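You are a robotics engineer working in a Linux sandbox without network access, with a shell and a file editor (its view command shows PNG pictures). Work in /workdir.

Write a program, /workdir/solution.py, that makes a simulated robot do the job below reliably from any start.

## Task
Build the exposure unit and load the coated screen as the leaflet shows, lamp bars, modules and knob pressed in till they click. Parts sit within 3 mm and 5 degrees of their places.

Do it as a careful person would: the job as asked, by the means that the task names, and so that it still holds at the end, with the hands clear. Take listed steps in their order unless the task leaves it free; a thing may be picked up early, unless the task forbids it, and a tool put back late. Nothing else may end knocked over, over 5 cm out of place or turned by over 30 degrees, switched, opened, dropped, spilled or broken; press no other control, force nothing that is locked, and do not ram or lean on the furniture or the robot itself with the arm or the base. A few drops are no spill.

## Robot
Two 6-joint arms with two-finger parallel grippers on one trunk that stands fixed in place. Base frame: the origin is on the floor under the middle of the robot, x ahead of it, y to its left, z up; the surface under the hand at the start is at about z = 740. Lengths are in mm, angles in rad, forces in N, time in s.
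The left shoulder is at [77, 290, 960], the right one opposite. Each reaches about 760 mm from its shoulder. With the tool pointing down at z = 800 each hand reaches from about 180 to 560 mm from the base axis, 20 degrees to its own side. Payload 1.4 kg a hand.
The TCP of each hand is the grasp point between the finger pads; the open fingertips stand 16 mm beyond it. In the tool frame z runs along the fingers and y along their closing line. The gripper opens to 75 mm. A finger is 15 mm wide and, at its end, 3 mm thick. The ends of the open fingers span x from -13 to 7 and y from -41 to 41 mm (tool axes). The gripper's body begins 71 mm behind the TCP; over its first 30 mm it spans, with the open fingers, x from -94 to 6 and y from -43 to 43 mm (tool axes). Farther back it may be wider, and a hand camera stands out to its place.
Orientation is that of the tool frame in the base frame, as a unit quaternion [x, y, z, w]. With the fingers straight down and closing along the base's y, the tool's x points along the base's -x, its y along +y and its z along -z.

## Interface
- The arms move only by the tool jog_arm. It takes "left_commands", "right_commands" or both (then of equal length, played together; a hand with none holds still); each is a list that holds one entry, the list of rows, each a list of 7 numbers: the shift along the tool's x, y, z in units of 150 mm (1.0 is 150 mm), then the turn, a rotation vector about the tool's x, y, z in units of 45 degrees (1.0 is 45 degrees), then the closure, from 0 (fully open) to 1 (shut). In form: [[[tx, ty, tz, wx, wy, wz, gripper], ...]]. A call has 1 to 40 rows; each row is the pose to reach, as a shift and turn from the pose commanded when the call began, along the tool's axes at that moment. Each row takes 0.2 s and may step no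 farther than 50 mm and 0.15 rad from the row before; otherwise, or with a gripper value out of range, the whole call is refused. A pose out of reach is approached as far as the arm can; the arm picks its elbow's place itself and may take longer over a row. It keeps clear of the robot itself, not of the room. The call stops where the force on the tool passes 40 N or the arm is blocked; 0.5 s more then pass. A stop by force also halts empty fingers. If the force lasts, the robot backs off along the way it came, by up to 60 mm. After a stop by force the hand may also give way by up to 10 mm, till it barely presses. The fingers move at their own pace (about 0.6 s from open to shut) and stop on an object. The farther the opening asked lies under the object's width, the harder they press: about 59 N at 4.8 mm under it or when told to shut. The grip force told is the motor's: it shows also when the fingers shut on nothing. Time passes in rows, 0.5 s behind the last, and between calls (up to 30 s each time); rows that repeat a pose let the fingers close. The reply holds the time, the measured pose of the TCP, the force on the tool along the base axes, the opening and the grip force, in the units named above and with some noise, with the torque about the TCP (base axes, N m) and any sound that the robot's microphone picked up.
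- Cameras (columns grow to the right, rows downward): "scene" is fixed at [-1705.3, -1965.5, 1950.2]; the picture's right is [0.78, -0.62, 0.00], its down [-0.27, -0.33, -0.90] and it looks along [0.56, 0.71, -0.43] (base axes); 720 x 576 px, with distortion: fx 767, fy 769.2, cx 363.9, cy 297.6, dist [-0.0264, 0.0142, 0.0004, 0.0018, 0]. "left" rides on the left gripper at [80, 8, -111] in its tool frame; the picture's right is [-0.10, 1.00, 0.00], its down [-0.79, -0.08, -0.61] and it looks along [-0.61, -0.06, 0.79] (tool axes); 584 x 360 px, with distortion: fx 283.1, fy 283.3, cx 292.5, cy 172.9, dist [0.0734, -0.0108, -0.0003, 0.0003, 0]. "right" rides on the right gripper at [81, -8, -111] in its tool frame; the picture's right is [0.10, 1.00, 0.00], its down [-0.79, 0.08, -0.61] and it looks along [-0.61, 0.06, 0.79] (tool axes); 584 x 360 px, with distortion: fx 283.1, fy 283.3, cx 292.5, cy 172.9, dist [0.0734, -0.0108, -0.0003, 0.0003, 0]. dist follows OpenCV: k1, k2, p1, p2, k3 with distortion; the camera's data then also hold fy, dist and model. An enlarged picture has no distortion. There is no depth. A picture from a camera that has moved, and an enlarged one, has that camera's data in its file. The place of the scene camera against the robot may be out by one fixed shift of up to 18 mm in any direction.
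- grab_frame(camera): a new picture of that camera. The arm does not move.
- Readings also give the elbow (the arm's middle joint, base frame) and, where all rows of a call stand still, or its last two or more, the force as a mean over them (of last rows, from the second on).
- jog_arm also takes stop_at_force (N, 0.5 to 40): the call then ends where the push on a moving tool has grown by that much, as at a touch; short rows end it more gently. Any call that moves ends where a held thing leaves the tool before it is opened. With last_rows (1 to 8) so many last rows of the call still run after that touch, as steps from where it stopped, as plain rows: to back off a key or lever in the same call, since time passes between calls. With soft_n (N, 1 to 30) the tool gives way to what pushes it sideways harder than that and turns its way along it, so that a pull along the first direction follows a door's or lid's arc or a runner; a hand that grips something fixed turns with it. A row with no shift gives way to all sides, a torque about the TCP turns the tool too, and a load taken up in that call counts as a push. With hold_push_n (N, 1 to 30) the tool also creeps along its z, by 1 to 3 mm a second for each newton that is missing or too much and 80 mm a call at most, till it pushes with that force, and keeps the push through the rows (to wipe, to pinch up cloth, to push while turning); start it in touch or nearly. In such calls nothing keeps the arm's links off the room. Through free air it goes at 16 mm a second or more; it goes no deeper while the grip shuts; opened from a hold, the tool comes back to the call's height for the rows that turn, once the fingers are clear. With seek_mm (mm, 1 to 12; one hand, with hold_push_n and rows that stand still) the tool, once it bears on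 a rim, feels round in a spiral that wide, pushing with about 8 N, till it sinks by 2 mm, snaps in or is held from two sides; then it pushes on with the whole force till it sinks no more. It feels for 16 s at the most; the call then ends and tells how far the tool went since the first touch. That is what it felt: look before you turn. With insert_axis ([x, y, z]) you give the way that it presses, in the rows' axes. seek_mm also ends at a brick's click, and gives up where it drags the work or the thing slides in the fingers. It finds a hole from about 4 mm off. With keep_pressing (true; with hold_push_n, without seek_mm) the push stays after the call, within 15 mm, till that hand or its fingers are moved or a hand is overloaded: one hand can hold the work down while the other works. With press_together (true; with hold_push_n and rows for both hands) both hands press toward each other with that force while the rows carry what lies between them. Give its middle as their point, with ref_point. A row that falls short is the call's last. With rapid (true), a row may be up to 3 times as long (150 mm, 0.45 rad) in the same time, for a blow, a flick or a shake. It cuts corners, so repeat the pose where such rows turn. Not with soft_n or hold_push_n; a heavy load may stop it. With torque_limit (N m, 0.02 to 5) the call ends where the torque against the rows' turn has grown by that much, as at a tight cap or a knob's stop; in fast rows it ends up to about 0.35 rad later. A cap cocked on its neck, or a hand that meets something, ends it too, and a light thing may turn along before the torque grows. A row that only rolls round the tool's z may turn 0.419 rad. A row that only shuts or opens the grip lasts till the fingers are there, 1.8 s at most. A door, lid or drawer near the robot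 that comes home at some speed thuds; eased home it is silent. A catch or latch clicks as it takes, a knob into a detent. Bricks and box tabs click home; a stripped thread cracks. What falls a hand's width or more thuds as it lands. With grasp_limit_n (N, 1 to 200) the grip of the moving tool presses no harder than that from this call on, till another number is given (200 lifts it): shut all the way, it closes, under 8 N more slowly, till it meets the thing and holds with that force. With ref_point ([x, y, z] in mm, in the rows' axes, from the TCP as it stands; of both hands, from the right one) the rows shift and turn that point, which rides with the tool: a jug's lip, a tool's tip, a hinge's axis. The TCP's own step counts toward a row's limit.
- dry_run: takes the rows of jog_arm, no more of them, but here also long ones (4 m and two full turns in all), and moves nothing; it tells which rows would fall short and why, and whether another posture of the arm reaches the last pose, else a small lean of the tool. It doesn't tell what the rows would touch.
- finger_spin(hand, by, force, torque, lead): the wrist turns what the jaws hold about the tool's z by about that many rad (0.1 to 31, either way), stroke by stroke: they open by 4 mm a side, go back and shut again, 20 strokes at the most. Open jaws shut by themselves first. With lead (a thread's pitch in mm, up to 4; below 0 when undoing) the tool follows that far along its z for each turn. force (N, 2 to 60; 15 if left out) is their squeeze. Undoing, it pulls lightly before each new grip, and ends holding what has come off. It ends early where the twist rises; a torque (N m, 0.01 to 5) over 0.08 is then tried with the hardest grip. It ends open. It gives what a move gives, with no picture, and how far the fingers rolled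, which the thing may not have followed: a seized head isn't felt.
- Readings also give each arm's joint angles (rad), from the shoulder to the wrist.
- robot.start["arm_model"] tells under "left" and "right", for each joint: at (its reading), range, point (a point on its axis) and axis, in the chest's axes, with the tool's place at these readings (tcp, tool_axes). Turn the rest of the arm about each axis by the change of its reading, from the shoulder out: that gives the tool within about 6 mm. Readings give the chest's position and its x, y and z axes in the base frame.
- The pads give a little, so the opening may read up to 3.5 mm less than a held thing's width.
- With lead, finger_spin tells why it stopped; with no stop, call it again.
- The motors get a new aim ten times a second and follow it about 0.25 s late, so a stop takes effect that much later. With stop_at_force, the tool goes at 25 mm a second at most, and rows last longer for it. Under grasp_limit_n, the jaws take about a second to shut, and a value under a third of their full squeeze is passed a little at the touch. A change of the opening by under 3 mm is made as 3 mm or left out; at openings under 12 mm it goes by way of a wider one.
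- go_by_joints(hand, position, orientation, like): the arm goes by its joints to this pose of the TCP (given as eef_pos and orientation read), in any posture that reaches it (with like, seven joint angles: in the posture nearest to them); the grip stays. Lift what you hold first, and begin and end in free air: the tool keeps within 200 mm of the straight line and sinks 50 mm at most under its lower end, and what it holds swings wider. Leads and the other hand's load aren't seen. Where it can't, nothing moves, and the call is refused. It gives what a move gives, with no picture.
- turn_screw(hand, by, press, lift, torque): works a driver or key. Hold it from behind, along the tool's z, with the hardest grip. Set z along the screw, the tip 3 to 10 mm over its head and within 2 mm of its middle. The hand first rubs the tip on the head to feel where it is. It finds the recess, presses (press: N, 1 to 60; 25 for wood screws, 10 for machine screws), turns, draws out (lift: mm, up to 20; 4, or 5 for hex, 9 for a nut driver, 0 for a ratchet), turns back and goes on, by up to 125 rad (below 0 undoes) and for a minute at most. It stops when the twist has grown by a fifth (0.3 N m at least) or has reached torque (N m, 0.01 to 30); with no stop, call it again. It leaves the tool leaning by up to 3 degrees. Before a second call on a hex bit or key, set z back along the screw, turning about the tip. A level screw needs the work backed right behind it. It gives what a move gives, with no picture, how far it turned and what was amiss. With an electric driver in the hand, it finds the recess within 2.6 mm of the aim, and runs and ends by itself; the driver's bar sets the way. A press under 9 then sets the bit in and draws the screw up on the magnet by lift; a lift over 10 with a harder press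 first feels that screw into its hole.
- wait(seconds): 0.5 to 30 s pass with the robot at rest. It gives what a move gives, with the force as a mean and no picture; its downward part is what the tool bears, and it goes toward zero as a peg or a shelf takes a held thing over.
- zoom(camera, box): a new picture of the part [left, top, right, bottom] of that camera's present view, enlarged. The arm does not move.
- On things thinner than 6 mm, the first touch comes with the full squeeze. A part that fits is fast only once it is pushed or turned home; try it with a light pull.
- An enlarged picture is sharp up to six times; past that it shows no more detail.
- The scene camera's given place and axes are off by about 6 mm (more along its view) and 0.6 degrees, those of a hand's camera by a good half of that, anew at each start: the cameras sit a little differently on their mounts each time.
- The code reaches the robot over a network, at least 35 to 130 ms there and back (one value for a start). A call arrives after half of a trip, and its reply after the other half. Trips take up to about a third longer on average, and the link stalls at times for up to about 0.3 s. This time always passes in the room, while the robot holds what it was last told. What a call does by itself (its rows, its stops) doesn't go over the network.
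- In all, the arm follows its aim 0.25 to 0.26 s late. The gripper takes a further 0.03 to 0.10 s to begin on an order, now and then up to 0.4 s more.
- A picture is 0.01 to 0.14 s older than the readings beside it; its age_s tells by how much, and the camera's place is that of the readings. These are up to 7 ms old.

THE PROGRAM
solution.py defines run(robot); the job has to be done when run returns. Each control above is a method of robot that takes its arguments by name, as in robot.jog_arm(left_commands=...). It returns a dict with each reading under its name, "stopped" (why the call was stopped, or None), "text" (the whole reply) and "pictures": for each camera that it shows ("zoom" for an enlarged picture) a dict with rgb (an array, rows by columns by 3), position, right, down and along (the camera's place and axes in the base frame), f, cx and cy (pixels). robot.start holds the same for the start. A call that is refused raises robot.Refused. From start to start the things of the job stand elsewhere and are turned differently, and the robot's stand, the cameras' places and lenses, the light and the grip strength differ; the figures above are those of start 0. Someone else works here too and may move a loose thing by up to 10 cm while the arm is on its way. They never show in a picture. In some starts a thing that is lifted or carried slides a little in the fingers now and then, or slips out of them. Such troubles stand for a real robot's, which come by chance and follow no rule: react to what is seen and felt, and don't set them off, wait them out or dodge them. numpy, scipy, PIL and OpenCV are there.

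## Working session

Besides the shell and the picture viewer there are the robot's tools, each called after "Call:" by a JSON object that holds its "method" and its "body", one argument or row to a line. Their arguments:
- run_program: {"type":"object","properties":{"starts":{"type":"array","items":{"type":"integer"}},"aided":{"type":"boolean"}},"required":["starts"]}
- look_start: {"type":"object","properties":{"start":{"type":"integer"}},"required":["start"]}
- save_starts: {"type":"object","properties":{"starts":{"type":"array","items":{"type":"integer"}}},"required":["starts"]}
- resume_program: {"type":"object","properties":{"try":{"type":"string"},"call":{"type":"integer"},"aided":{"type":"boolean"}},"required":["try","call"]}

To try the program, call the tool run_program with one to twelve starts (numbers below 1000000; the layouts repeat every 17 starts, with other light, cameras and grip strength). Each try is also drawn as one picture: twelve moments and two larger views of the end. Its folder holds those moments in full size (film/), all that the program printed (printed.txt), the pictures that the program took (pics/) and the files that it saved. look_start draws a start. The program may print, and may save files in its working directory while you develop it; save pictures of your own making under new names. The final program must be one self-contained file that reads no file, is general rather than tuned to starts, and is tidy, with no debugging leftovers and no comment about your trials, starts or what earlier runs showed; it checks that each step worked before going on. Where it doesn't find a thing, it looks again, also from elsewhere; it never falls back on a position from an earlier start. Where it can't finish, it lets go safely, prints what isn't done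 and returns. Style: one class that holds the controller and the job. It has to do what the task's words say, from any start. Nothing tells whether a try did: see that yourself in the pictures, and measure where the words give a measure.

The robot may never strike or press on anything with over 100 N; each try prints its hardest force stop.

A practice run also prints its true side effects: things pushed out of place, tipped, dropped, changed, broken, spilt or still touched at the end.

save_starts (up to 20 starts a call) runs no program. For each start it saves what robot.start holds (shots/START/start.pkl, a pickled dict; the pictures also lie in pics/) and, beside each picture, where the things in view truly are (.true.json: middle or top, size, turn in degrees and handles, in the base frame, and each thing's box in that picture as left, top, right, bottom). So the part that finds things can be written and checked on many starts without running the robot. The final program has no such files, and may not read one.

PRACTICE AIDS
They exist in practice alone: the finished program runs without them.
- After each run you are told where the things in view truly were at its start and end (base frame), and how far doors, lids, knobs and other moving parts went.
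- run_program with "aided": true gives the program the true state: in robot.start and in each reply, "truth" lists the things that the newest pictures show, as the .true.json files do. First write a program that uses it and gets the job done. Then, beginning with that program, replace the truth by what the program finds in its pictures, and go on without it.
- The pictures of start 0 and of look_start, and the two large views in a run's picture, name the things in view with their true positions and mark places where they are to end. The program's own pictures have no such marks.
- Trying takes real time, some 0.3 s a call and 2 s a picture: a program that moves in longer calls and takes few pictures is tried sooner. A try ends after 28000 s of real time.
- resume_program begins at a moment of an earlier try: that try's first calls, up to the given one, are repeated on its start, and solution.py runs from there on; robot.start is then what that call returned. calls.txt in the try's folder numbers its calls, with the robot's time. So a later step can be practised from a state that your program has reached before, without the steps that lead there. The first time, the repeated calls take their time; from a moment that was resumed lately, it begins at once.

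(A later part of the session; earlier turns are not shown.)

```bash
cd /workdir && cat src/a_geom.py src/b_shapes.py
```

```text
"""Builds the exposure unit and loads the coated screen.

The hand cameras find the parts by matching edge models. Each arm is calibrated against the case, every part is
measured again in the fingers and steered to its place by sight, and each step is checked before the next.
Lengths are in mm; a pose is a 4 x 4 matrix; a part's origin is the middle of its underside.
"""
from types import SimpleNamespace as Record

import cv2
import numpy as np
from numpy.lib.stride_tricks import sliding_window_view
from numpy.linalg import norm
from scipy.optimize import least_squares
from scipy.spatial import ConvexHull
from scipy.spatial.transform import Rotation

HANDS = ('left', 'right')
SIDE = {'left': 1, 'right': -1}
TABLE = 740.0
MAT = 9.0
DEG = np.pi / 180
X, Y, Z = np.eye(3)
DOWN = np.diag([-1.0, 1.0, -1.0])


# ---------------------------------------------------------------- poses

def unit(v):
    return v / (norm(v, axis=-1, keepdims=True) + 1e-12)


def turn(axis, angle):
    """Rotation matrices about coordinate axis 0, 1 or 2."""
    angle = np.asarray(angle, float)
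    i, j = (axis + 1) % 3, (axis + 2) % 3
    R = np.zeros(angle.shape + (3, 3))
    R[..., axis, axis] = 1
    R[..., i, i] = R[..., j, j] = np.cos(angle)
    R[..., j, i] = np.sin(angle)
    R[..., i, j] = -R[..., j, i]
    return R


def rx(degrees):
    return turn(0, np.radians(degrees))


def ry(degrees):
    return turn(1, np.radians(degrees))


def rz(degrees):
    return turn(2, np.radians(degrees))


def rotation(vector):
    return cv2.Rodrigues(np.array(vector, float))[0]


def rotvec(R):
    return Rotation.from_matrix(R).as_rotvec()


def pose(R=np.eye(3), p=(0, 0, 0)):
    p = np.asarray(p, float)
    T = np.zeros(np.broadcast_shapes(R.shape[:-2], p.shape[:-1]) + (4, 4))
    T[..., :3, :3], T[..., :3, 3], T[..., 3, 3] = R, p, 1
    return T


def shift(p):
    return pose(p=p)


def inv(T):
    R = np.swapaxes(T[..., :3, :3], -1, -2)
    return pose(R, -(R @ T[..., :3, 3:])[..., 0])


def apply(T, points):
    """One point, or rows of points, moved by one pose or by each of several."""
    points = np.asarray(points, float)
    if points.ndim == 1:
        return T[..., :3, :3] @ points + T[..., :3, 3]
    return points @ np.swapaxes(T[..., :3, :3], -1, -2) + T[..., None, :3, 3]


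def about(point, R):
    """The turn R about a point."""
    return pose(R, point - R @ point)


def nudged(T, step, pivot):
    """T shifted by step[:3] and turned by step[3:] about its own point pivot."""
    return shift(step[:3]) @ about(apply(T, pivot), rotation(step[3:])) @ T


def difference(A, B, pivot=(0, 0, 0)):
    """The step that nudges B to A."""
    return np.r_[apply(A, pivot) - apply(B, pivot), rotvec(A[:3, :3] @ B[:3, :3].T)]


def heading(v):
    return np.degrees(np.arctan2(v[..., 1], v[..., 0]))


def stiffness(*spread):
    """Information matrix for spreads in mm (three) and degrees (three)."""
    return np.diag((np.array(spread) * [1, 1, 1, DEG, DEG, DEG]) ** -2.0)


# ---------------------------------------------------------------- arm kinematics

def read_links(model, chest):
    """Link lengths and joint ranges, for angles counted from upper arm up, forearm level, fingers down."""
    used = [0, 1, 3, 4, 5, 6]
    zero = np.array([0, 0, 1, 1, 1, 0]) * np.pi / 2
    M, points, axes = np.eye(4), [], []
    for joint, angle in zip(used, zero):
        point, axis = np.add(model['point'][joint], chest), unit(np.array(model['axis'][joint]))
        points.append(apply(M, point))
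        axes.append(M[:3, :3] @ axis)
        M = M @ about(point, rotation(axis * (angle - model['at'][joint])))
    P, tcp = np.array(points), apply(M, np.add(model['tcp'], chest))
    signs = np.sign([axes[0][2], 1, 1, 1, axes[4][0], axes[5][2]])
    return Record(base=np.r_[P[0, :2], P[1, 2]], shoulder=P[1, 0] - P[0, 0], upper=P[2, 2] - P[1, 2],
                  fore=(P[3] - P[2]) * [1, 0, 1], drop=P[3, 2] - P[4, 2],
                  wrist=DOWN @ (np.r_[P[5, :2], P[4, 2]] - tcp), used=used, zero=zero, signs=signs,
                  range=np.sort((np.array(model['range'])[used] - zero[:, None]) * signs[:, None], axis=1))


def forward(links, q):
    """Tool poses for joint angles."""
    swing, pitch = turn(2, q[..., 0]), np.cumsum(q[..., 1:4], axis=-1)
    wrist = (links.shoulder * X + turn(1, pitch[..., 0]) @ (links.upper * Z) + turn(1, pitch[..., 1]) @ links.fore
             - turn(1, pitch[..., 2]) @ (links.drop * Z))
    R = swing @ turn(1, pitch[..., 2]) @ turn(0, q[..., 4]) @ turn(2, q[..., 5]) @ DOWN
    return pose(R, links.base + (swing @ wrist[..., None])[..., 0] - R @ links.wrist)


def joints(links, T):
    """Joint angles for tool poses; beyond the reach the elbow comes out straight."""
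    R = T[..., :3, :3]
    wrist = apply(T, links.wrist) - links.base
    swing = np.arctan2(wrist[..., 1], wrist[..., 0])
    M = turn(2, -swing) @ R @ DOWN
    pitch = np.arctan2(M[..., 0, 2], M[..., 2, 2])
    out = np.hypot(wrist[..., 0], wrist[..., 1]) - links.shoulder + links.drop * np.sin(pitch)
    up = wrist[..., 2] + links.drop * np.cos(pitch)
    fore = norm(links.fore)
    bend = np.arccos(np.clip((out ** 2 + up ** 2 - links.upper ** 2 - fore ** 2) / (2 * links.upper * fore), -1, 1))
    shoulder = np.arctan2(out, up) - np.arctan2(fore * np.sin(bend), links.upper + fore * np.cos(bend))
    elbow = bend - np.arctan2(links.fore[0], links.fore[2])
    return np.stack([swing, shoulder, elbow, pitch - shoulder - elbow, -np.arcsin(np.clip(M[..., 1, 2], -1, 1)),
                     np.arctan2(M[..., 1, 0], M[..., 1, 1])], axis=-1)


# How far each joint trails its command through friction (rad), and how far it yields (rad per N mm).
LAG = np.array([3.5, 8, 7, 7, 5, 4]) / 1000
GIVE = 1 / np.array([80e3, 80e3, 80e3, 10e3, 10e3, 10e3])


def strain(links, q, force, point):
    """How far the commands have to lead rows of joint angles for a point of the tool to push with a force."""
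    moves = apply(forward(links, q[:, None] + 1e-5 * np.eye(6)), point) - apply(forward(links, q[:, None]), point)
    return GIVE * (moves * force[:, None]).sum(2) / 1e-5


# What parts an arm from its readings: base shift and tilt, joint offsets, wrist sag, camera shift and turn.
ERROR_MEAN = np.array([0, 0, 0, 0, -.8, 0, 0, .35, 0, .5, 0, 0, .55, .7, .4, 0, 0, 0, 0, 0, 0])
ERROR_SPREAD = np.array([9, 5, 2, .25, .3, .1, .6, .5, .4, 2.2, 1.8, 1.8, .15, .25, .5, 2.5, 2.5, 5, .3, .3, .3])


def offset_pose(six, pivot=np.zeros(3)):
    return shift(six[:3]) @ about(pivot, rotation(six[3:] * DEG))


def joint_errors(error, q):
    """True joint angles less the read ones; the wrist yields to the hand's weight."""
    level = turn(1, q[..., 1:4].sum(-1))
    hand = level @ turn(0, q[..., 4]) @ turn(2, q[..., 5])
    torque = np.cross(hand @ [-.14, 0, -.56] - level @ [0, 0, .74], -Z)
    sag = np.stack([torque[..., 1], (torque * level[..., 0]).sum(-1), (torque * hand[..., 2]).sum(-1)], axis=-1)
    return (error[6:12] + np.concatenate([0 * sag, sag * error[12:15]], axis=-1)) * DEG


def camera_pose(arm, q, error):
    true = forward(arm.links, q + joint_errors(error, q))
    return offset_pose(error[:6], arm.links.base) @ true @ arm.mount @ offset_pose(error[15:])


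def tool_pose(arm, q):
    """Where the fingers truly are at these readings."""
    return camera_pose(arm, q, arm.error) @ inv(arm.eye)


def readings_for(arm, T):
    """The joint readings at which the fingers truly are at T."""
    error = arm.error
    base, camera = offset_pose(error[:6], arm.links.base), arm.mount @ offset_pose(error[15:])
    q = joints(arm.links, inv(base) @ T @ (arm.eye @ inv(camera)))
    return q - joint_errors(error, q - error[6:12] * DEG)


# ---------------------------------------------------------------- edge models

# Weights on log RGB whose sum is greater inside a material than beside it; zeros accept any contrast.
CONTRAST = {'plain': (0, 0, 0), 'steel': (0, 0, 0), 'dark': (-.33, -.33, -.33), 'light': (.33, .33, .33),
            'gold': (.6, .4, -1), 'purple': (.4, -1, .6), 'red': (1, -.6, -.4), 'blue': (-1, -.1, .8),
            'green': (-1, .7, .3)}
MATERIALS = list(CONTRAST)
WEIGHTS = np.array(list(CONTRAST.values()), np.float32)
CREASE, MARKING, FLANK = range(3)
EDGE = np.dtype([('point', float, 3), ('along', float, 3), ('face', float, 3), ('other', float, 3),
                 ('radius', float), ('sort', int), ('weight', float), ('material', int)])


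def edge_points(points, along, face, other, material, radius, sort, weight):
    edges = np.zeros(len(points), EDGE)
    for name, value in zip(EDGE.names, (points, along, face, other, radius, sort, weight, MATERIALS.index(material))):
        edges[name] = value
    return edges[edges['weight'] > 0]


def line(a, b, face, other, material, radius, sort, weight, step):
    count = int(norm(b - a) / step + .537)
    share = (np.arange(count) + .75) / (count + .5)
    return edge_points(a + share[:, None] * (b - a), unit(b - a), face, other, material, radius, sort, weight)


def circle(centre, size, face, material, radius, sort, weight):
    out = rz(np.linspace(0, 360, max(12, int(2.513 * size)), endpoint=False)) @ X
    return edge_points(centre + size * out, np.cross(face, out), face, out, material, radius, sort, weight)


def solid(corners, material, radius=0, step=2.5, weight=1):
    """A piece of a shape: its edges, and the convex bodies that hide what is behind them."""
    corners = np.array(corners, float)
    hull = ConvexHull(corners)
    planes, edges = hull.equations, {}
    for i, neighbours in enumerate(hull.neighbors):
        for j in neighbours:
            if tuple(planes[i, :3].round(2)) < tuple(planes[j, :3].round(2)):
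                a, b = sorted(set(hull.simplices[i]) & set(hull.simplices[j]))
                edges[a, b] = line(corners[a], corners[b], planes[i, :3], planes[j, :3], material, radius, CREASE,
                                   weight, step)
    body = Record(planes=np.unique(planes.round(5), axis=0), corners=corners, material=material)
    return np.concatenate([edges[key] for key in sorted(edges)]), [body]


def box(x, y, length, width, low, high, material, radius=0, step=2.5, weight=1):
    corners = [(x + s * length / 2, y + t * width / 2, z) for s in (-1, 1) for t in (-1, 1) for z in (low, high)]
    return solid(corners, material, radius, step, weight)


def cylinder(x, y, size, low, high, material, radius=0, weight=1):
    a, b = np.array([[x, y, low], [x, y, high]], float)
    out = rz(np.arange(0, 360, 22.5)) @ X
    edges = [circle(a, size, -Z, material, radius, CREASE, weight),
             circle(b, size, Z, material, radius, CREASE, weight),
             line(a, b, 0, 0, material, size, FLANK, weight, 2.5),
             line(b, a, 0, 0, material, size, FLANK, weight, 2.5)]
    planes = np.r_[np.c_[out, -.98 * size - out @ a], [[0, 0, 1, -high], [0, 0, -1, low]]]
    body = Record(planes=planes, corners=np.r_[a + size * out, b + size * out], material=material)
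    return np.concatenate(edges), [body]


def patch(centre, length, width, material, step=2.5, axes=(X, Y, Z), weight=1):
    """A flat rectangular marking."""
    u, v, up = axes
    sides = [(s * a, b) for s in (-1, 1) for a, b in ((u * length / 2, v * width / 2), (v * width / 2, u * length / 2))]
    return np.concatenate([line(centre + a - b, centre + a + b, up, unit(a), material, 0, MARKING, weight, step)
                           for a, b in sides]), []


def disc(centre, size, material, face=Z, weight=1):
    """A flat round marking."""
    return circle(centre, size, face, material, 0, MARKING, weight), []


def frame(length, width, height, material, radius):
    return [piece for s in (-1, 1) for piece in (
        box(0, s * (width / 2 - 7), length, 14, 0, height, material, radius, 5),
        box(s * (length / 2 - 7), 0, 14, width, 0, height, material, radius, 5))]


def socket_wall(x, y, z, facing, length, height):
    section = ((0, 0), (3, 0), (3, height), (1.4, height), (0, height - 1.6))
    corners = [(out, s * length / 2, up) for s in (-1, 1) for out, up in section]
    return solid(apply(pose(rz(facing), (x, y, z)), corners), 'dark')


def shape(*pieces):
    bodies = [body for piece in pieces for body in piece[1]]
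    corners = np.vstack([body.corners for body in bodies])
    return Record(edges=np.concatenate([piece[0] for piece in pieces]), bodies=bodies, corners=corners,
                  planes=np.vstack([body.planes for body in bodies]).astype(np.float32),
                  first=np.cumsum([0] + [len(body.planes) for body in bodies[:-1]]),
                  materials=np.array([MATERIALS.index(body.material) for body in bodies]),
                  centre=(corners.min(0) + corners.max(0)) / 2, size=np.ptp(corners, axis=0))


FLOOR, RIM, DECK = 13.0, 26.0, 27.0
BAR_PLACES = [(-40, y, FLOOR) for y in (-54, -18, 18, 54)]
POST_PLACES = [(-40 + x, y, FLOOR) for x in (-86, 86) for y in (-71, 71)]
SOCKETS = {'switch': (82.2, -62, 24, 24), 'fan': (100.2, 12, 40, 40), 'driver': (100.2, 68, 50, 30)}
SHAFT = (122.2, -62)


def case_body():
    return [box(101.35, 0, 77.3, 190, 0, DECK, 'blue', 1, 6), box(-138.5, 0, 3, 190, 0, RIM, 'blue', .5, 6),
            *[box(-38.65, y, 202.7, 3, 0, RIM, 'blue', .5, 6) for y in (-93.5, 93.5)],
            box(0, 0, 278, 188, 0, FLOOR, 'plain', weight=0), patch((-37.15, 0, FLOOR), 199.7, 184, 'light', 6)]


def case_fittings():
    pieces = [cylinder(*SHAFT, 2.9, DECK, 38, 'steel', 1, .5)]
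    for x, y, z in POST_PLACES:
        pieces.append(cylinder(x, y, 3.4, z, 36, 'steel', 1, .5))
    for s in (-1, 1):
        for x, y, z in BAR_PLACES:
            pieces += [patch((x + 52 * s, y, z + .1), 6, 6, 'gold', 2),
                       socket_wall(x + 60.4 * s, y, z, 90 - 90 * s, 20.6, 6.6),
                       *[socket_wall(x + 55 * s, y + 7.4 * t, z, 90 * t, 16.7, 6.6) for t in (-1, 1)]]
        for x, y, length, width in SOCKETS.values():
            pieces += [patch((x + 6 * s, y, DECK + .1), 6, 6, 'gold', 2),
                       socket_wall(x + s * (length / 2 + .4), y, DECK, 90 - 90 * s, width + 6.8, 5.5),
                       socket_wall(x, y + s * (width / 2 + .4), DECK, 90 * s, length + 6.8, 5.5)]
    return pieces


def lamp_bar():
    body = box(0, 0, 120, 14, 0, 14.5, 'purple', .2)
    thin_margin = (body[0]['point'][:, 2] > 14.4) & (np.abs(body[0]['point'][:, 0]) < 55)
    body[0]['weight'][thin_margin] = .2
    return shape(body, patch((0, 0, 15.4), 108.7, 10.75, 'light'),
                 *[patch((x, 0, 15.6), 4.75, 4.75, 'gold', 2, weight=.5) for x in range(-45, 46, 15)])


# A finger in the tool's frame, y from its pad: the line that the camera sees, and two convex halves.
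FINGER_LINE = np.array([[-32, 0, -22], [-6.3, 0, 14.9], [6, 0, 15.5], [7.7, 2.1, 14], [8, 6.8, -13.4], [8.8, 17, -40]])
FINGER_HALVES = (np.array([*FINGER_LINE[1:5], [8, 0, -13.4], [-26, 0, -13.4]]),
                 np.array([[8, 0, -13.4], [8, 6.8, -13.4], [-26, 0, -13.4], [-62, 0, -55], [9, 24, -52],
                           [10, 0, -71], [10, 27, -71], [-90, 0, -71]]))


def open_fingers():
    face = unit(np.array([.6, 0, -.8]))
    pieces = [box(0, 0, 1, 1, 16, 17, 'plain', weight=0)]
    for s in (-1, 1):
        corners = (FINGER_LINE + 37.5 * Y) * [1, s, 1]
        pieces += [(line(a, b, face, s * unit(np.cross(face, b - a)), 'dark', 0, MARKING, 1, norm(b - a) / count), [])
                   for a, b, count in zip(corners, corners[1:], (12, 7, 2, 10, 10))]
    return shape(*pieces)


SHAPES = {
    'case': shape(*case_body(), *case_fittings()),
    'bar': lamp_bar(),
    'fan': shape(box(0, 0, 40, 40, 0, 18, 'dark', 1.1), disc((0, 0, 18), 6.45, 'light')),
    'driver': shape(box(0, 0, 50, 30, 0, 25.2, 'plain', .6), patch((0, 0, 25.2), 49.6, 29.6, 'light'),
                    *[box(7 * k, 0, 1.6, 28, 25.2, 30, 'plain', weight=0) for k in range(-3, 4)],
                    *[patch((7 * k, 0, 30), 1.6, 28, 'plain', 5, weight=.5) for k in range(-3, 4)],
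                    *[patch((0, 15 * s, 13), 41, 10, 'light', axes=(X, Z, s * Y), weight=.5) for s in (-1, 1)]),
    'knob': shape(cylinder(0, 0, 10.9, 0, 13.15, 'plain'), cylinder(0, 0, 10.16, 13.15, 18, 'plain', .7),
                  disc((0, 0, 18), 9.9, 'light'), disc((0, 0, 0), 3.2, 'dark', -Z)),
    'switch': shape(box(0, 0, 24, 24, 0, 20, 'red', 1.1), cylinder(0, 0, 7.9, 20, 22.6, 'plain', .1)),
    'post': shape(cylinder(0, 0, 8, 0, 55.7, 'dark'), cylinder(0, 0, 3, 55.7, 63, 'steel', .7)),
    'pane': shape(*frame(186, 156, 12, 'plain', .5),
                  *[disc((x, y, 12), 3.8, 'dark') for x in (-86, 86) for y in (-71, 71)]),
    'screen': shape(*frame(154, 124, 18, 'plain', 1.5), box(0, 0, 150, 120, 0, .8, 'purple', weight=0),
                    patch((0, 0, .8), 126, 96, 'purple', 5)),
    'pad': shape(box(0, 0, 120, 90, 0, 16.2, 'dark', 0, 5), box(0, 0, 120, 90, 16.2, 20.7, 'plain', .7, 5),
                 cylinder(0, 0, 7.3, 20.7, 62, 'steel', 1.5)),
    'weight': shape(cylinder(0, 0, 26, 0, 22, 'dark'), disc((0, 0, 22), 8.3, 'dark')),
    'mat': shape(box(0, 0, 350, 250, 0, MAT, 'green', 0, 10)),
    'leaflet': shape(solid([ry(26) @ (x, y, z) for x in (0, 3) for y in (-211, 211) for z in (4, 300)], 'light', 0, 10),
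                     solid([(x, y, z) for x, z in ((6, 0), (140, 0), (140, 270)) for y in (-205, 205)], 'plain',
                           weight=0)),
}

# Ranges of brightness, red over green and blue over green, in logs and against the mats' colour.
PINK, RED = ((-1.5, .5), (.4, 2), (.08, 1)), ((-1.5, .5), (.4, 2), (-.4, .15))
PURPLE, WHITE = ((-1.6, .5), (0, .65), (.2, 1.5)), ((.15, 2), (-.04, .16), (-.02, .3))
BLACK, GREY = ((-3, -.35), (-.03, .17), (-.08, .17)), ((-.9, 2), (-.03, .12), (.02, .22))
PLY, CREAM = ((-.1, 2), (-.03, .35), (-.45, -.06)), ((-.35, 2), (.02, .14), (-.07, .1))


def traits(colours, period, entry, grips, count=1, lying=(), clicks=False, weight=.2):
    """period: the turn after which it looks the same (0: round); entry: how far it slides into its place;
    grips: (closing axis, width, middle of the pads); lying: other ways in which it is looked for."""
    return Record(colours=colours, period=period, entry=entry, grips=grips, count=count, lying=lying, clicks=clicks,
                  weight=weight)


def across(axis, width, *heights):
    return [(axis, width, (0, 0, height)) for height in heights]


def by_rim(x, y, *heights):
    return [grip for z in heights for grip in (('x', 14, (x, 0, z)), ('y', 14, (0, y, z)))]


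PARTS = {
    'screen': traits([PINK, PLY], 180, 8, by_rim(70, 55, 13.5, 15.5)),
    'pane': traits([GREY], 180, 7.3, by_rim(86, 71, 8.5, 10.5)),
    'pad': traits([PLY, BLACK, WHITE], 180, 17, across('any', 14.5, 48)),
    'bar': traits([PURPLE, WHITE], 180, 6.6, [*across('y', 14, 10, 12.5), ('z', 15.4, (0, -4, 7.7))], 4, [rx(90)], True),
    'weight': traits([BLACK], 0, 41.3, across('y', 52, 12)),
    'fan': traits([BLACK], 90, 5.5, across('y', 40, 14.5, 17), clicks=True),
    'switch': traits([RED], 90, 5.5, across('y', 24, 11, 14.5, 17), 1, [rx(90)], True),
    'driver': traits([GREY, CREAM], 180, 5.5, across('y', 30, 17.5) + across('x', 50, 17.5), clicks=True),
    'knob': traits([CREAM, WHITE], 0, 11, across('y', 21.8, 9, 11.5), 1, [rx(90)], True),
    'post': traits([BLACK], 0, 23, across('y', 16, 32, 46), 4, [rx(90), rx(52), rx(36)]),
}

# The leaflet's steps: a kind of part and its places in the case's frame.
FITTING = [('bar', BAR_PLACES), *[(kind, [(*SOCKETS.get(kind, SHAFT)[:2], DECK)])
                                  for kind in ('fan', 'driver', 'knob', 'switch')], ('post', POST_PLACES)]
LOADING = [(kind, [(-40, 0, z)]) for kind, z in (('pane', 69), ('screen', 73), ('pad', 74), ('weight', 94.7))]
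SUPPORTS = {'screen': 'pane', 'pad': 'screen', 'weight': 'pad'}


def resting(model, R):
    """Poses with these turns that have the model's middle over the origin and its lowest point level with it."""
    T = pose(R, -R @ model.centre)
    T[..., 2, 3] -= apply(T, model.corners)[..., 2].min(-1)
    return T


def rests(kind, cell):
    """Every way that a part may lie, turned in steps that move its corners by about two cells."""
    model, part = SHAPES[kind], PARTS[kind]
    step = min(15, 4 * cell / norm(model.size) / DEG)
    turns = [rz(np.arange(0, part.period or 1, step))] + [rz(np.arange(0, 360, step)) @ R for R in part.lying]
    return resting(model, np.concatenate(turns))


def turnovers(model):
    """The ways in which a part can be put on another face and still fill about the same room."""
    turns = [rx(90), rx(-90), rx(180), ry(90), ry(-90)]
    return [about(model.centre, R) for R in turns if np.abs(np.abs(R @ model.size) - model.size).max() < 6]


def crossings(model, points, eye):
    """Which bodies each ray from a point to the eye passes, and how far along it leaves them."""
    start = points.astype(np.float32) @ model.planes[:, :3].T + model.planes[:, 3]
    change = model.planes[:, :3] @ eye.astype(np.float32) + model.planes[:, 3] - start
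    share = -start / np.where(change == 0, 1e-6, change)
    enter = np.maximum.reduceat(np.where(change < 0, share, -9), model.first, axis=1)
    leave = np.minimum.reduceat(np.where(change >= 0, share, 9), model.first, axis=1)
    return (enter < leave) & (enter < 1), leave


def outline(model, eye):
    """The edge points that show from an eye in the model's frame: points, outward normals, indices."""
    edges = model.edges
    view = unit(eye - edges['point'])
    front, back = (edges['face'] * view).sum(1), (edges['other'] * view).sum(1)
    index = np.flatnonzero(np.where(edges['sort'] == MARKING, front > .15,
                                    (edges['sort'] == FLANK) | ((front > 0) != (back > 0))))
    edges = edges[index]
    marking, flank = (edges['sort'] == MARKING)[:, None], (edges['sort'] == FLANK)[:, None]
    radius, corner = edges['radius'][:, None], edges['face'] + edges['other']
    normal = unit(np.cross(edges['along'], view[index]))
    normal *= np.where((normal * np.where(marking, edges['other'], corner)).sum(1) < 0, -1, 1)[:, None]
    probe = edges['point'] + np.where(marking, .1 * edges['face'], (radius * flank + .15) * normal)
    passed, leave = crossings(model, probe, eye)
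    alike = (model.materials == edges['material'][:, None]) & ~marking
    shown = ~(passed & ((leave > .004) | alike)).any(1)
    return (edges['point'] + radius * (normal - corner))[shown], normal[shown], index[shown]
```

```bash
cd /workdir && cat src/c_vision.py
```

```text
# ---------------------------------------------------------------- matching models to pictures

def project(picture, points):
    """Pixels of points given in the camera's frame."""
    return picture.centre + picture.focal * points[..., :2] / np.maximum(points[..., 2:], 5)


def sample(image, pixels):
    return cv2.remap(image, pixels.astype(np.float32), None, cv2.INTER_LINEAR, borderMode=cv2.BORDER_REPLICATE)


def cover(mask, picture, corners, margin=0):
    """Marks what a convex body hides; corners are in the camera's frame."""
    corners = corners[corners[:, 2] > 10]
    if len(corners) > 2:
        polygon = cv2.convexHull(project(picture, corners).round().astype(np.int32))
        cv2.fillConvexPoly(mask, polygon, 1)
        cv2.polylines(mask, [polygon], True, 1, 1 + int(2 * margin * picture.focal / corners[:, 2].mean()))


def blocked(mask, pixels):
    column, row = np.moveaxis(np.clip(pixels, 0, np.subtract(mask.shape[::-1], 1)).astype(int), -1, 0)
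    return mask[row, column] > 0


def edge_candidates(picture, hiders, model, T, reach):
    """Steps in colour within reach pixels across the outline of a model at T in the camera's frame."""
    points, normals, index = outline(model, inv(T)[:3, 3])
    seen = apply(T, points)
    pixels = project(picture, seen)
    free = (seen[:, 2] > 30) & ~blocked(picture.mask, pixels)
    for other, from_camera in hiders:
        passed, leave = crossings(other, apply(from_camera, seen[free]), from_camera[:3, 3])
        free[free] = ~(passed & (leave > .01)).any(1)
    if free.sum() < 4:
        return None
    points, normals, index, pixels = points[free], normals[free], index[free], pixels[free]
    edges = model.edges[index]
    along = unit(project(picture, apply(T, points + .1 * edges['along'])) - pixels)
    across = along[:, ::-1] * [1, -1]
    across *= np.sign(((project(picture, apply(T, points + .1 * normals)) - pixels) * across).sum(1))[:, None]
    steps = np.arange(-reach - 3.0, reach + 4)
    comb = pixels[:, None] + steps[:, None] * across[:, None]
    colour = sum(sample(picture.image, comb + k * along[:, None]) for k in (-1.5, 0, 1.5)) / 3
    slope = norm(colour[:, 3:-1] - colour[:, 1:-3], axis=2)
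    before, peak, after = slope[:, :-2], slope[:, 1:-1], slope[:, 2:]
    ratio = np.log((colour[:, 1:-5] + 12) / (colour[:, 5:-1] + 12))
    weights = WEIGHTS[edges['material']][:, None]
    contrast = np.where(weights.any(2), (ratio * weights).sum(2), norm(ratio, axis=2) / 2)
    return Record(points=points, pixels=pixels, across=across, index=index, weight=edges['weight'], share=free.mean(),
                  offset=steps[3:-3] + np.clip((before - after) / (2 * (before - 2 * peak + after) - 1e-6), -.5, .5),
                  strength=np.clip(contrast * 12 - .2, 0, 1) * (peak > before) * (peak >= after) * peak / (peak + 5))


def pull_of(match, T, centre):
    """Normal equations of one view, for the model's six freedoms and the camera's two sideways ones."""
    points = apply(T, match.points)
    seen = apply(match.A, points) + match.slip
    miss = match.offset - ((project(match.picture, seen) - match.pixels) * match.across).sum(1)[:, None]
    chance = match.strength * np.exp(-.5 * (miss / match.width) ** 2)
    total = chance.sum(1)
    match.miss, match.found, match.crisp = (chance * miss).sum(1) / (total + 1e-9), total / (total + .15), chance.max(1)
    pull = np.c_[match.across, -(match.across * seen[:, :2]).sum(1) / seen[:, 2]] * match.picture.focal / seen[:, 2:]
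    match.pull = pull @ match.A[:3, :3]
    J = np.c_[match.pull, np.cross(points - apply(T, centre), match.pull), pull[:, :2]]
    weighted = J.T * (match.found * match.weight / match.variance)
    return weighted @ J, weighted @ match.miss


def fit(views, model, T, prior, blurs=(3, 2, 1.2, .7, .4), expected=None, slack=.01):
    """Pulls a model onto the edges in views: (picture, things that may hide it, T's frame in the camera's).

    prior is the information that holds T to expected, blurs are the shrinking capture ranges in mm, and slack
    is how far each camera may be from its given place."""
    expected = T if expected is None else expected
    result = Record(T=T, information=np.zeros((6, 6)), score=0.0, share=0.0, sought=0.0, merit=-1.0, matches=[])
    slips = np.zeros((len(views), 3))
    for blur in blurs:
        matches = []
        for (picture, hiders, A), slip in zip(views, slips):
            scale = picture.focal / max(apply(A @ T, model.centre)[2], 100)
            width = max(blur * scale, 1.1)
            match = edge_candidates(picture, hiders, model, shift(slip) @ A @ T, int(2.5 * width) + 1)
            if match:
                match.picture, match.A, match.slip, match.width = picture, A, slip, width
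                match.variance = (.2 + (.2 * scale) ** 2 + (width / 4) ** 2) * (1 + match.weight.sum() / 50)
                matches.append(match)
        if not matches:
            return result
        for _ in range(3):
            H, g = np.eye(6 + 2 * len(matches)) / slack ** 2, np.zeros(6 + 2 * len(matches))
            H[:6, :6], g[:6] = prior, prior @ difference(expected, T, model.centre)
            g[6:] = -np.concatenate([match.slip[:2] for match in matches]) / slack ** 2
            for k, match in enumerate(matches):
                rows, (own_H, own_g) = np.r_[:6, 6 + 2 * k, 7 + 2 * k], pull_of(match, T, model.centre)
                H[np.ix_(rows, rows)] += own_H
                g[rows] += own_g
            step = np.linalg.solve(H, g)
            T = nudged(T, step[:6], model.centre)
            for match, change in zip(matches, step[6:].reshape(-1, 2)):
                match.slip[:2] += change
        sought = sum(match.weight.sum() for match in matches)
        result = Record(T=T, information=np.linalg.inv(np.linalg.inv(H)[:6, :6]), matches=matches,
                        score=sum(match.weight @ np.clip(match.crisp / .25, 0, 1) for match in matches) / sought,
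                        merit=sum(match.weight @ match.crisp for match in matches) - .25 * sought, sought=sought,
                        share=sum(match.share for match in matches))
    return result


def coloured(image, reference, colours):
    """Where an image has one of these colours."""
    red, green, blue = np.moveaxis(np.log(image / reference + .06), -1, 0)
    values = np.stack([(red + green + blue) / 3, red - green, blue - green], axis=-1)[..., None, :]
    low, high = np.moveaxis(colours, -1, 0)
    return ((values > low) & (values < high)).all(-1).any(-1)


def silhouette(picture, model, T):
    mask = np.zeros_like(picture.mask)
    for body in model.bodies:
        cover(mask, picture, apply(inv(picture.T) @ T, body.corners))
    return mask


def top_view(picture, mask, corner, size, cell, height):
    """The picture as seen from above on a level plane (first index x), and where it is blind."""
    grid = corner + cell * np.moveaxis(np.indices(size), 0, -1)
    seen = apply(inv(picture.T), np.dstack([grid, np.full(size, height)]))
    pixels = project(picture, seen)
    return sample(picture.image, pixels), blocked(mask, pixels) | (seen[..., 2] < 30)


def edge_maps(image, blind, wanted):
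    """How well each cell, give or take one, suits an edge of each material facing each of 16 ways."""
    logs = np.log(cv2.GaussianBlur(image, (0, 0), .6) + 12)
    slope = np.stack([cv2.Sobel(logs, -1, *order) for order in ((0, 1), (1, 0))]) / -4
    strongest = np.take_along_axis(slope, norm(slope, axis=0).argmax(-1)[None, ..., None], -1)[..., 0]
    ways = (rz(np.arange(16) * 22.5) @ X)[:, :2].astype(np.float32)
    maps = []
    for weights in WEIGHTS:
        step = slope @ weights if weights.any() else strongest
        facing = np.tensordot(ways, step, 1)
        facing = facing if weights.any() else np.abs(facing)
        value = (np.clip(facing / .15 - .15, 0, 1) * (facing > .92 * norm(step, axis=0)) * wanted).astype(np.uint8)
        maps += [np.where(blind, np.uint8(35), cv2.dilate(layer, None)) for layer in value]
    return np.array(maps)


def scan(picture, mask, model, rests, region, cell, colours=None):
    """Tries a model in each resting pose all over a region (low and high corner); best (score, pose) per tile."""
    height, tile = TABLE + 18, int(np.clip(2000 / model.size[2], 28 * cell, 120) / cell)
    border = int((norm(model.size) / 2 + 90) / cell)
    tiles = np.ceil((region[1] - region[0]) / (tile * cell)).astype(int)
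    corner = region[0] - border * cell
    image, blind = top_view(picture, mask, corner, tuple(tiles * tile + 2 * border), cell, height)
    wanted = np.full(blind.shape, 100, np.uint8)
    if colours:
        wanted *= coloured(image, picture.arm.mat_colour, colours) & ~blind
        wanted = cv2.dilate(cv2.erode(wanted, np.ones((2, 2))), np.ones((7, 7)))
    windows = sliding_window_view(edge_maps(image, blind, wanted), (tile, tile), axis=(1, 2))
    eye, results = picture.T[:3, 3], []
    for first in border + tile * np.array(list(np.ndindex(*tiles))):
        middle = np.r_[corner + cell * (first + tile / 2), TABLE + 6]
        square = np.s_[first[0]:first[0] + tile, first[1]:first[1] + tile]
        if blind[square].mean() > .9 or unit(eye - middle)[2] < .45 or (cell < 3 and not wanted[square].any()):
            continue
        best = (0, None)
        for T in shift(middle) @ rests:
            points, normals, index = outline(model, apply(inv(T), eye))
            some = slice(None, None, 1 + len(index) // 90)
            rays = apply(T, points[some]) - eye
            spots = (eye + rays * (height - eye[2]) / rays[:, 2:] - middle)[:, :2] / cell
            spots = first + np.clip(spots, -border, border).round().astype(int)
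            way = (heading(normals[some] @ T[:3, :3].T) / 22.5).round().astype(int) % 16
            total = windows[model.edges['material'][index[some]] * 16 + way, *spots.T].sum(0, dtype=np.uint16)
            _, score, _, (j, i) = cv2.minMaxLoc(cv2.GaussianBlur(total, (3, 3), .5) / (100 * len(way)))
            if score > best[0]:
                best = score, shift(cell * np.array([i - tile / 2, j - tile / 2, 0])) @ T
        results.append(best)
    return sorted((result for result in results if result[0] > .4), key=lambda result: -result[0])


# ---------------------------------------------------------------- height maps

MAP_CORNER, MAP_SIZE, MAP_CELL = np.array([100, -800]), (420, 900), 2.0


def map_index(points):
    index = np.clip((points[..., :2] - MAP_CORNER) / MAP_CELL + .5, 0, np.subtract(MAP_SIZE, 1)).astype(int)
    return index[..., 0], index[..., 1]


def height_map(placed):
    """The top surface of the table with these (model, pose) on it."""
    heights = np.full(MAP_SIZE, TABLE, np.float32)
    for model, T in placed:
        for body in model.bodies:
            area = tuple(slice(index.min(), index.max() + 1) for index in map_index(apply(T, body.corners)))
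            planes = body.planes @ inv(T)
            slope = np.where(np.abs(planes[:, 2]) < 1e-4, 1e-4, planes[:, 2])
            level = -((MAP_CORNER + MAP_CELL * np.moveaxis(np.mgrid[area], 0, -1)) @ planes[:, :2].T + planes[:, 3]) / slope
            top, bottom = level[..., slope > 0].min(-1), level[..., slope < 0].max(-1)
            heights[area] = np.maximum(heights[area], np.where(top >= bottom, top, 0))
    return heights


def widened(heights, radius):
    return cv2.dilate(heights, cv2.getStructuringElement(cv2.MORPH_ELLIPSE, (1 + 2 * round(radius / MAP_CELL),) * 2))


def headroom(heights, points):
    """How far the nearest of these rows of points is above the surface."""
    return (points[..., 2] - heights[map_index(points)]).min(-1)


def lattice(xs, ys, zs):
    return np.stack(np.meshgrid(xs, ys, zs), axis=-1).reshape(-1, 3).astype(float)


def hand_points():
    """Points on the shut fingers, and on the gripper's body, wrist and camera."""
    lines = [([-6, .1, 15], [6, .1, 15.5], 4), ([-6, 2.5, 14], [7, 2.5, 14], 4), ([-6, .1, 15], [-50, .1, -43], 10),
             ([8, .1, 14], [9, .1, -45], 8), ([8, 2, 14], [8, 7, -13], 5), ([8, 7, -13], [9, 24, -55], 7),
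             ([-6, 2.5, 14], [-16, 7, -13], 5), ([-16, 7, -13], [-37, 24, -55], 7), ([-70, 24, -65], [5, 24, -65], 6)]
    finger = np.vstack([np.linspace(*entry) for entry in lines])
    bulk = [lattice(np.linspace(-94, 6, 6), np.linspace(-45, 45, 5), [-71]), lattice([-94], [-45, 0, 45], [-100]),
            lattice([66, 96], [-22, 0, 22], [-98, -125]), lattice([-129, -85, -44, 0, 41], [-32, 32], [-138, -195])]
    return np.vstack([finger, finger * [1, -1, 1]]), np.vstack(bulk)


FINGERS, BULK = hand_points()


def fingers_at(T, opening):
    """Points on the fingers for tool poses and their openings."""
    spread = np.asarray(opening)[..., None, None] / 2 * np.sign(FINGERS[:, 1:2])
    return apply(T, FINGERS) + spread * T[..., None, :3, 1]


# ---------------------------------------------------------------- grasps

PADS = 9 * Z
STRAIGHT = [(np.eye(3), 16, 0), (np.eye(3), 8, 1.5)]
# How the hand may stand against a grasp: its turn, how much wider than the part it opens, and the cost.
# A small part turns square as the fingers shut on it, and one let go on an edge drops onto its face.
ASKEW = [(rx(a) @ rz(b), 18, 2 + (abs(a) + abs(b)) / 8) for a in (-16, 0, 16) for b in (-18, 0, 18) if a or b]
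TIPPED = [*[(ry(a), 8, abs(a) / 8) for a in (-24, -12, 12, 24)], *[(rx(a), 6, 4) for a in (-33, 33)]]
STANCE = np.dtype([('arm', int), ('spot', int), ('family', int), ('tool', float, (4, 4)), ('grasp', float, (4, 4)),
                   ('width', float), ('margin', float), ('cost', float)])


def grasps(kind):
    """Tool poses in a part's frame; those that differ only by the part's symmetry share a family."""
    part, rows = PARTS[kind], []
    for axis, width, point in part.grips:
        turns = {'x': [rz(90)], 'y': [rz(0)], 'z': [rx(90)], 'any': rz(np.arange(0, 180, 15))}[axis]
        flaw = .04 * norm(point - SHAPES[kind].centre)
        rows += [(pose(R @ rz(flip) @ DOWN @ ry(lean), point) @ shift(-PADS - back * Z), width, flaw + back / 3)
                 for R in turns for flip in (0, 180)[:1 + any(point[:2])] for lean in np.arange(-180, 180, 7.5)
                 for back in (0, 2.5)[:1 + int(kind == 'post')]]
    T, width, flaw = map(np.array, zip(*rows))
    twins = pose(rz(np.arange(0, 360, part.period or 7.5)))
    family = np.tile(np.arange(len(rows)), len(twins))
    return Record(T=np.concatenate(twins[:, None] @ T), family=family, width=width[family],
                  flaw=(flaw - flaw.min())[family])


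def least(values, index, size):
    """The least value under each index."""
    result = np.full(size, np.inf)
    np.minimum.at(result, index, values)
    return result


def way_in(T):
    """The direction nearest to straight down in which open fingers slide past what is between them."""
    return unit(T[2, 1] * T[:3, 1] - Z)
```

```bash
cd /workdir && cat src/d_core.py src/e_find.py
```

```text
class Setback(Exception):
    """A step did not work as meant."""


class ExposureUnitBuilder:
    """Controller and job."""

    def __init__(self, robot):
        self.robot = robot
        self.arms = {}
        start = robot.start
        for hand in HANDS:
            self.arms[hand] = Record(name=hand, links=read_links(start['arm_model'][hand], start['chest position']),
                                     error=ERROR_MEAN.copy(), calibrated=False, held=None, grasp=None, point=PADS)
        self.chance = np.random.default_rng(0)
        self.clicks = 0
        self.case = None
        self.things = []
        self.fixtures = []
        self.take_readings(start)
        for hand, arm in self.arms.items():
            camera = start['pictures'][hand]
            axes = Rotation.from_matrix(np.array([camera['right'], camera['down'], camera['along']]).T).as_matrix()
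            self.rebase(arm)
            arm.mount = arm.eye = inv(arm.command) @ pose(axes, camera['position'])
            arm.opening = arm.width

    # ------------------------------------------------------------ readings and pictures

    def take_readings(self, reply):
        for hand, arm in self.arms.items():
            arm.q = (np.array(reply[hand + '_joint angles'])[arm.links.used] - arm.links.zero) * arm.links.signs
            arm.width = reply[hand + '_width']
        self.clicks += reply.get('text', '').count('click')

    @staticmethod
    def rebase(arm):
        """Takes the measured pose as the commanded one, as the robot does at the start and after a stop."""
        arm.command, arm.aim, arm.trim, arm.push = forward(arm.links, arm.q), arm.q, np.zeros(6), np.zeros(3)

    def snap(self, arm, point=None, radius=0):
        """A picture of the whole view, or enlarged on a ball round a point."""
        lens = self.robot.start['pictures'][arm.name]
        size = np.array(np.shape(lens['rgb'])[1::-1])
        middle = half = size / 2
        if point is not None:
            seen = apply(inv(camera_pose(arm, arm.q, arm.error)), point)
            depth = max(seen[2], 30)
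            half = half * np.clip(lens['f'] * radius * norm(seen) / depth ** 2 / half[1], .2, 1)
            middle = np.clip([lens['cx'], lens['cy']] + lens['f'] * seen[:2] / depth, half, size - half)
        reply = self.robot.zoom(camera=arm.name, box=np.r_[middle - half, middle + half].round().astype(int).tolist())
        return self.develop(arm, reply['pictures']['zoom'])

    def develop(self, arm, data):
        """A picture with its camera's true pose and a mask over the hand."""
        rgb = np.asarray(data['rgb'])
        picture = Record(arm=arm, rgb=rgb, image=cv2.GaussianBlur(rgb.astype(np.float32), (0, 0), .8),
                         focal=data['f'], centre=np.array([data['cx'], data['cy']]) - .5, width=arm.width, q=arm.q)
        return self.register(picture)

    @staticmethod
    def register(picture):
        arm = picture.arm
        picture.T = camera_pose(arm, picture.q, arm.error)
        picture.frame = np.ones(picture.image.shape[:2], np.uint8)
        picture.frame[4:-4, 4:-4] = 0
        picture.frame[max(0, int(picture.centre[1] + .3 * picture.focal)):] = 1
        picture.mask = picture.frame.copy()
        for s in (-1, 1):
            for half in FINGER_HALVES:
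                corners = apply(inv(arm.eye), (half + picture.width / 2 * Y) * [1, s, 1])
                cover(picture.mask, picture, corners, 1.3 if arm.calibrated else 7)
        return picture

    # ------------------------------------------------------------ calibration

    @staticmethod
    def sight_case(picture, guess=None):
        """Fits the case freely to one picture, from a guess or from a search; notes it in the picture."""
        views, loose = [(picture, [], inv(picture.T))], stiffness(30, 30, 30, 6, 6, 10)
        if guess is None:
            rests, region = pose(rz(np.arange(0, 360, 5))), np.array([[250, -250], [720, 450]])
        else:
            rests, region = pose(rz(heading(guess[:3, 0]) + np.arange(-8, 9, 4))), guess[:2, 3] + [[-80], [80]]
        picture.sighting = None
        for _, T in scan(picture, picture.mask, shape(*case_body()), rests, region, 6)[:3]:
            found = fit(views, SHAPES['case'], T, loose, (10, 7, 5, 3, 2, 1.2, .7, .4))
            if found.score > .75 and found.share > .28:
                picture.sighting = Record(T=inv(picture.T) @ found.T, information=found.information)
                return found.T
        return None

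    def solve_arms(self, pictures):
        """Finds the errors of both arms that make all sightings agree on one case, flat on the table."""
        groups, centre, count = [], SHAPES['case'].centre, len(ERROR_MEAN)
        noise = np.linalg.inv(stiffness(.6, .6, .4, .07, .07, .12))
        for arm in self.arms.values():
            own = [picture for picture in pictures if picture.arm is arm and picture.sighting]
            if own:
                spread = np.linalg.inv([picture.sighting.information for picture in own]) + noise
                groups.append((arm, np.array([picture.q for picture in own]),
                               np.array([picture.sighting.T for picture in own]),
                               np.linalg.inv(np.linalg.cholesky(spread))))
                rough = own[-1].T @ own[-1].sighting.T

        def misfit(x):
            case, terms = pose(rz(x[2]), (x[0], x[1], TABLE)), [x[3:]]
            for (arm, q, seen, weight), error in zip(groups, x[3:].reshape(-1, count)):
                T = camera_pose(arm, q, ERROR_MEAN + ERROR_SPREAD * error) @ seen
                off = np.c_[apply(T, centre) - apply(case, centre), rotvec(T[:, :3, :3] @ case[:3, :3].T)]
                off = (weight @ off[..., None])[..., 0]
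                terms.append((off / (1 + (off ** 2).sum(1, keepdims=True) / 30) ** .35).ravel())
            return np.concatenate(terms)

        x = least_squares(misfit, np.r_[rough[:2, 3], heading(rough[:3, 0]), np.zeros(count * len(groups))]).x
        for group, error in zip(groups, x[3:].reshape(-1, count)):
            group[0].error = ERROR_MEAN + ERROR_SPREAD * error
        self.case = Record(kind='case', T=pose(rz(x[2]), (x[0], x[1], TABLE)), seat=None)
        for picture in pictures:
            self.register(picture)

    def solve_eye(self, arm, pictures):
        """Finds the camera's place on the hand from the outline of the open fingers."""
        views = [(Record(**{**vars(picture), 'mask': picture.frame}), [], inv(arm.mount))
                 for picture in pictures if picture.arm is arm and picture.width > 72]
        model, prior = open_fingers(), stiffness(4, 3, 5, .3, .3, .3)
        fits = [fit(views, model, shift(guess), prior, (4, 3, 2, 1, .6, .4), np.eye(4))
                for guess in ((0, 0, 0), (-6, 0, 8), (6, 0, -8), (0, 5, 0), (0, -5, 0))]
        best = max(fits, key=lambda found: found.merit)
        if best.score < .6:
            raise Setback(f'the {arm.name} camera does not show its fingers clearly')
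        arm.eye, arm.calibrated = inv(best.T) @ arm.mount, True

    # ------------------------------------------------------------ finding things

    def place_of(self, thing):
        """A thing's pose, whether it lies loose, sits in the case or rides in a hand."""
        for arm in self.arms.values():
            if arm.held is thing:
                return tool_pose(arm, arm.q) @ arm.grasp
        return thing.T if thing.seat is None else self.case.T @ thing.seat

    def views(self, pictures, kind, T, skip=None, frame=np.eye(4)):
        """The pictures as views for fitting a model at T, each with the known things that may hide it."""
        model, views = SHAPES[kind], []
        others = [(SHAPES[thing.kind], self.place_of(thing)) for thing in [self.case, *self.things] if thing is not skip]
        for picture in pictures:
            eye, hiders = picture.T[:3, 3], []
            ray = apply(T, model.centre) - eye
            for other, where in others:
                middle = apply(where, other.centre) - eye
                aside = norm(middle - ray * np.clip(middle @ ray / (ray @ ray), 0, 1))
                if aside < (norm(model.size) + norm(other.size)) / 2:
                    hiders.append((other, inv(where) @ picture.T))
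            views.append((picture, hiders, inv(picture.T) @ frame))
        return views

    def find_fixtures(self, pictures):
        """The two mats and the leaflet, which the hands and the case have to keep clear of."""
        flat, y = stiffness(50, 50, .1, .05, .05, 10), self.case.T[1, 3]
        self.fixtures = []
        views = [(picture, [], inv(picture.T)) for picture in pictures]
        trials = [('leaflet', (25, 12, 8, 4, 2), [shift((x, y + side, TABLE)) for x in (660, 710, 760)
                                                  for side in (-70, 0, 70)])]
        for hand in HANDS:
            region = np.array([[360, -115], [590, 115]]) + [0, y + 290 * SIDE[hand]]
            turns = pose(rz(np.arange(-15, 16, 3)), -6 * Z)
            trials.append(('mat', (8, 4, 2), [T for picture in pictures if picture.arm.name == hand for _, T in
                                              scan(picture, picture.mask, SHAPES['mat'], turns, region, 5)[:1]]))
        for kind, blurs, guesses in trials:
            fits = [fit(views, SHAPES[kind], T, flat, blurs) for T in guesses]
            best = max(fits, key=lambda found: found.score * min(found.share, 1.5), default=None)
            if best and best.score > .4:
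                self.fixtures.append(Record(kind=kind, T=best.T, seat=None))
        mats = [fixture for fixture in self.fixtures if fixture.kind == 'mat']
        if not mats:
            raise Setback('the work mats are not in view')
        for arm in self.arms.values():
            arm.mat_colour = np.median(np.vstack([
                picture.image[silhouette(picture, SHAPES['mat'], mat.T) > picture.mask]
                for picture in pictures if picture.arm is arm for mat in mats]), axis=0)

    def surface(self, *skip):
        """The height map of all that is not in a hand or to be skipped."""
        skip = [*skip, *(arm.held for arm in self.arms.values())]
        return height_map([(SHAPES[thing.kind], self.place_of(thing)) for thing in [self.case, *self.fixtures, *self.things]
                           if not any(thing is other for other in skip)])

    def judge(self, pictures, kind, T, ground, blurs=(6, 4, 2.5, 1.5, .8, .4)):
        """Fits a loose part from a guess; the merit drops unless it has the part's colours and rests on the ground."""
        model = SHAPES[kind]
        found = fit(self.views(pictures, kind, T), model, T, stiffness(10, 10, 3, 8, 8, 15), blurs, slack=1.2)
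        placed = apply(found.T, model.edges['point'])
        if not found.matches or headroom(ground.low, placed) < -7 or headroom(ground.high, placed) > 7:
            found.score, found.merit = 0, -1e3
            return found
        pixels = np.vstack([match.picture.image[cv2.erode(silhouette(match.picture, model, found.T), None)
                                                > match.picture.mask][::5] for match in found.matches])
        found.colour = coloured(pixels, pictures[0].arm.mat_colour, PARTS[kind].colours).sum() / (len(pixels) + 1)
        doubt = max(0, .6 - found.colour) + .015 * (1 - found.T[2, 2])
        found.score, found.merit = found.score * (1 - doubt), found.merit - .5 * doubt * found.sought
        return found

    def ground(self):
        heights = self.surface()
        return Record(heights=heights, low=-widened(-heights, 4), high=widened(heights, 4))

    def search(self, pictures, kind, region):
        """Fits of a kind of part anywhere in a region, the likeliest first and none on top of another."""
        model, part, ground = SHAPES[kind], PARTS[kind], self.ground()
        cell, points = 3.5 if model.size[1] > 80 else 2, model.edges['point']
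        guesses = []
        for picture in pictures:
            mask = picture.mask + sum(silhouette(picture, SHAPES[thing.kind], self.place_of(thing)) for thing in self.things)
            for score, T in scan(picture, mask, model, rests(kind, cell), region, cell, part.colours)[:2 + 2 * part.count]:
                ray = picture.T[:3, 3] - apply(T, model.centre)
                raised = shift(np.arange(-6, 100, 3)[:, None] * ray / ray[2]) @ T
                guesses.append((score, raised[np.argmax(headroom(ground.heights, apply(raised, points)) > -4)]))
        guesses.sort(key=lambda guess: -guess[0])
        fits = [self.judge(pictures, kind, T, ground) for _, T in guesses[:8 + 8 * part.count]]
        kept = []
        for found in sorted(fits, key=lambda found: -found.merit):
            if found.score > .4 and all(norm(difference(found.T, other.T, model.centre)[:3]) > 22 for other in kept):
                kept.append(found)
        return kept

    def identify(self, pictures, kind, T):
        """The best fit near a guess, among all the ways that the part may lie there."""
        model, ground = SHAPES[kind], self.ground()
        region = apply(T, model.centre)[:2] + np.array([[-25], [25]])
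        fits = [self.judge(pictures, kind, T, ground), *(found for found in self.search(pictures, kind, region)
                                                         if norm(difference(found.T, T, model.centre)[:2]) < 30)]
        T = max(fits, key=lambda found: found.merit).T
        if norm(model.size) < 75:
            middle = apply(T, model.centre)
            fits += [self.judge(pictures, kind, shift(middle - apply(rest, model.centre)) @ rest, ground)
                     for rest in rests(kind, 9)[::3]]
        for _ in range(2):
            T = max(fits, key=lambda found: found.merit).T
            guesses = [T @ over for over in turnovers(model)]
            guesses += [nudged(T, step, model.centre) for step in self.chance.normal(0, [2] * 3 + [6 / norm(model.size)] * 3, (5, 6))]
            fits += [self.judge(pictures, kind, guess, ground, (2, 1.4, 1, .7, .5, .4)) for guess in guesses]
        return self.laid_flat(pictures, kind, max(fits, key=lambda found: found.merit), ground)

    def laid_flat(self, pictures, kind, found, ground):
        """Takes the small tilt out of a fit that has level ground under it."""
        model, axis = SHAPES[kind], found.T[:3, np.abs(found.T[2, :3]).argmax()]
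        if not PARTS[kind].period and abs(found.T[2, 2]) < .5:
            axis = unit(Z - found.T[2, 2] * found.T[:3, 2])
        middle, tilt = apply(found.T, model.centre), np.cross(axis * np.sign(axis[2]), Z)
        level = ground.heights[map_index(apply(found.T, model.edges['point']))].max()
        if found.matches and norm(tilt) < .3 and ground.low[map_index(middle)] > level - 1:
            T = about(middle, rotation(tilt)) @ found.T
            T[2, 3] += level - apply(T, model.corners)[:, 2].min()
            flat = fit(self.views(pictures, kind, T), model, T, stiffness(5, 5, .7, .1, .1, 10), slack=1)
            if flat.merit > .8 * found.merit:
                found.T = flat.T
        found.T = shift(np.clip(-headroom(ground.low, apply(found.T, model.edges['point'])), 0, 4) * Z) @ found.T
        return found
```

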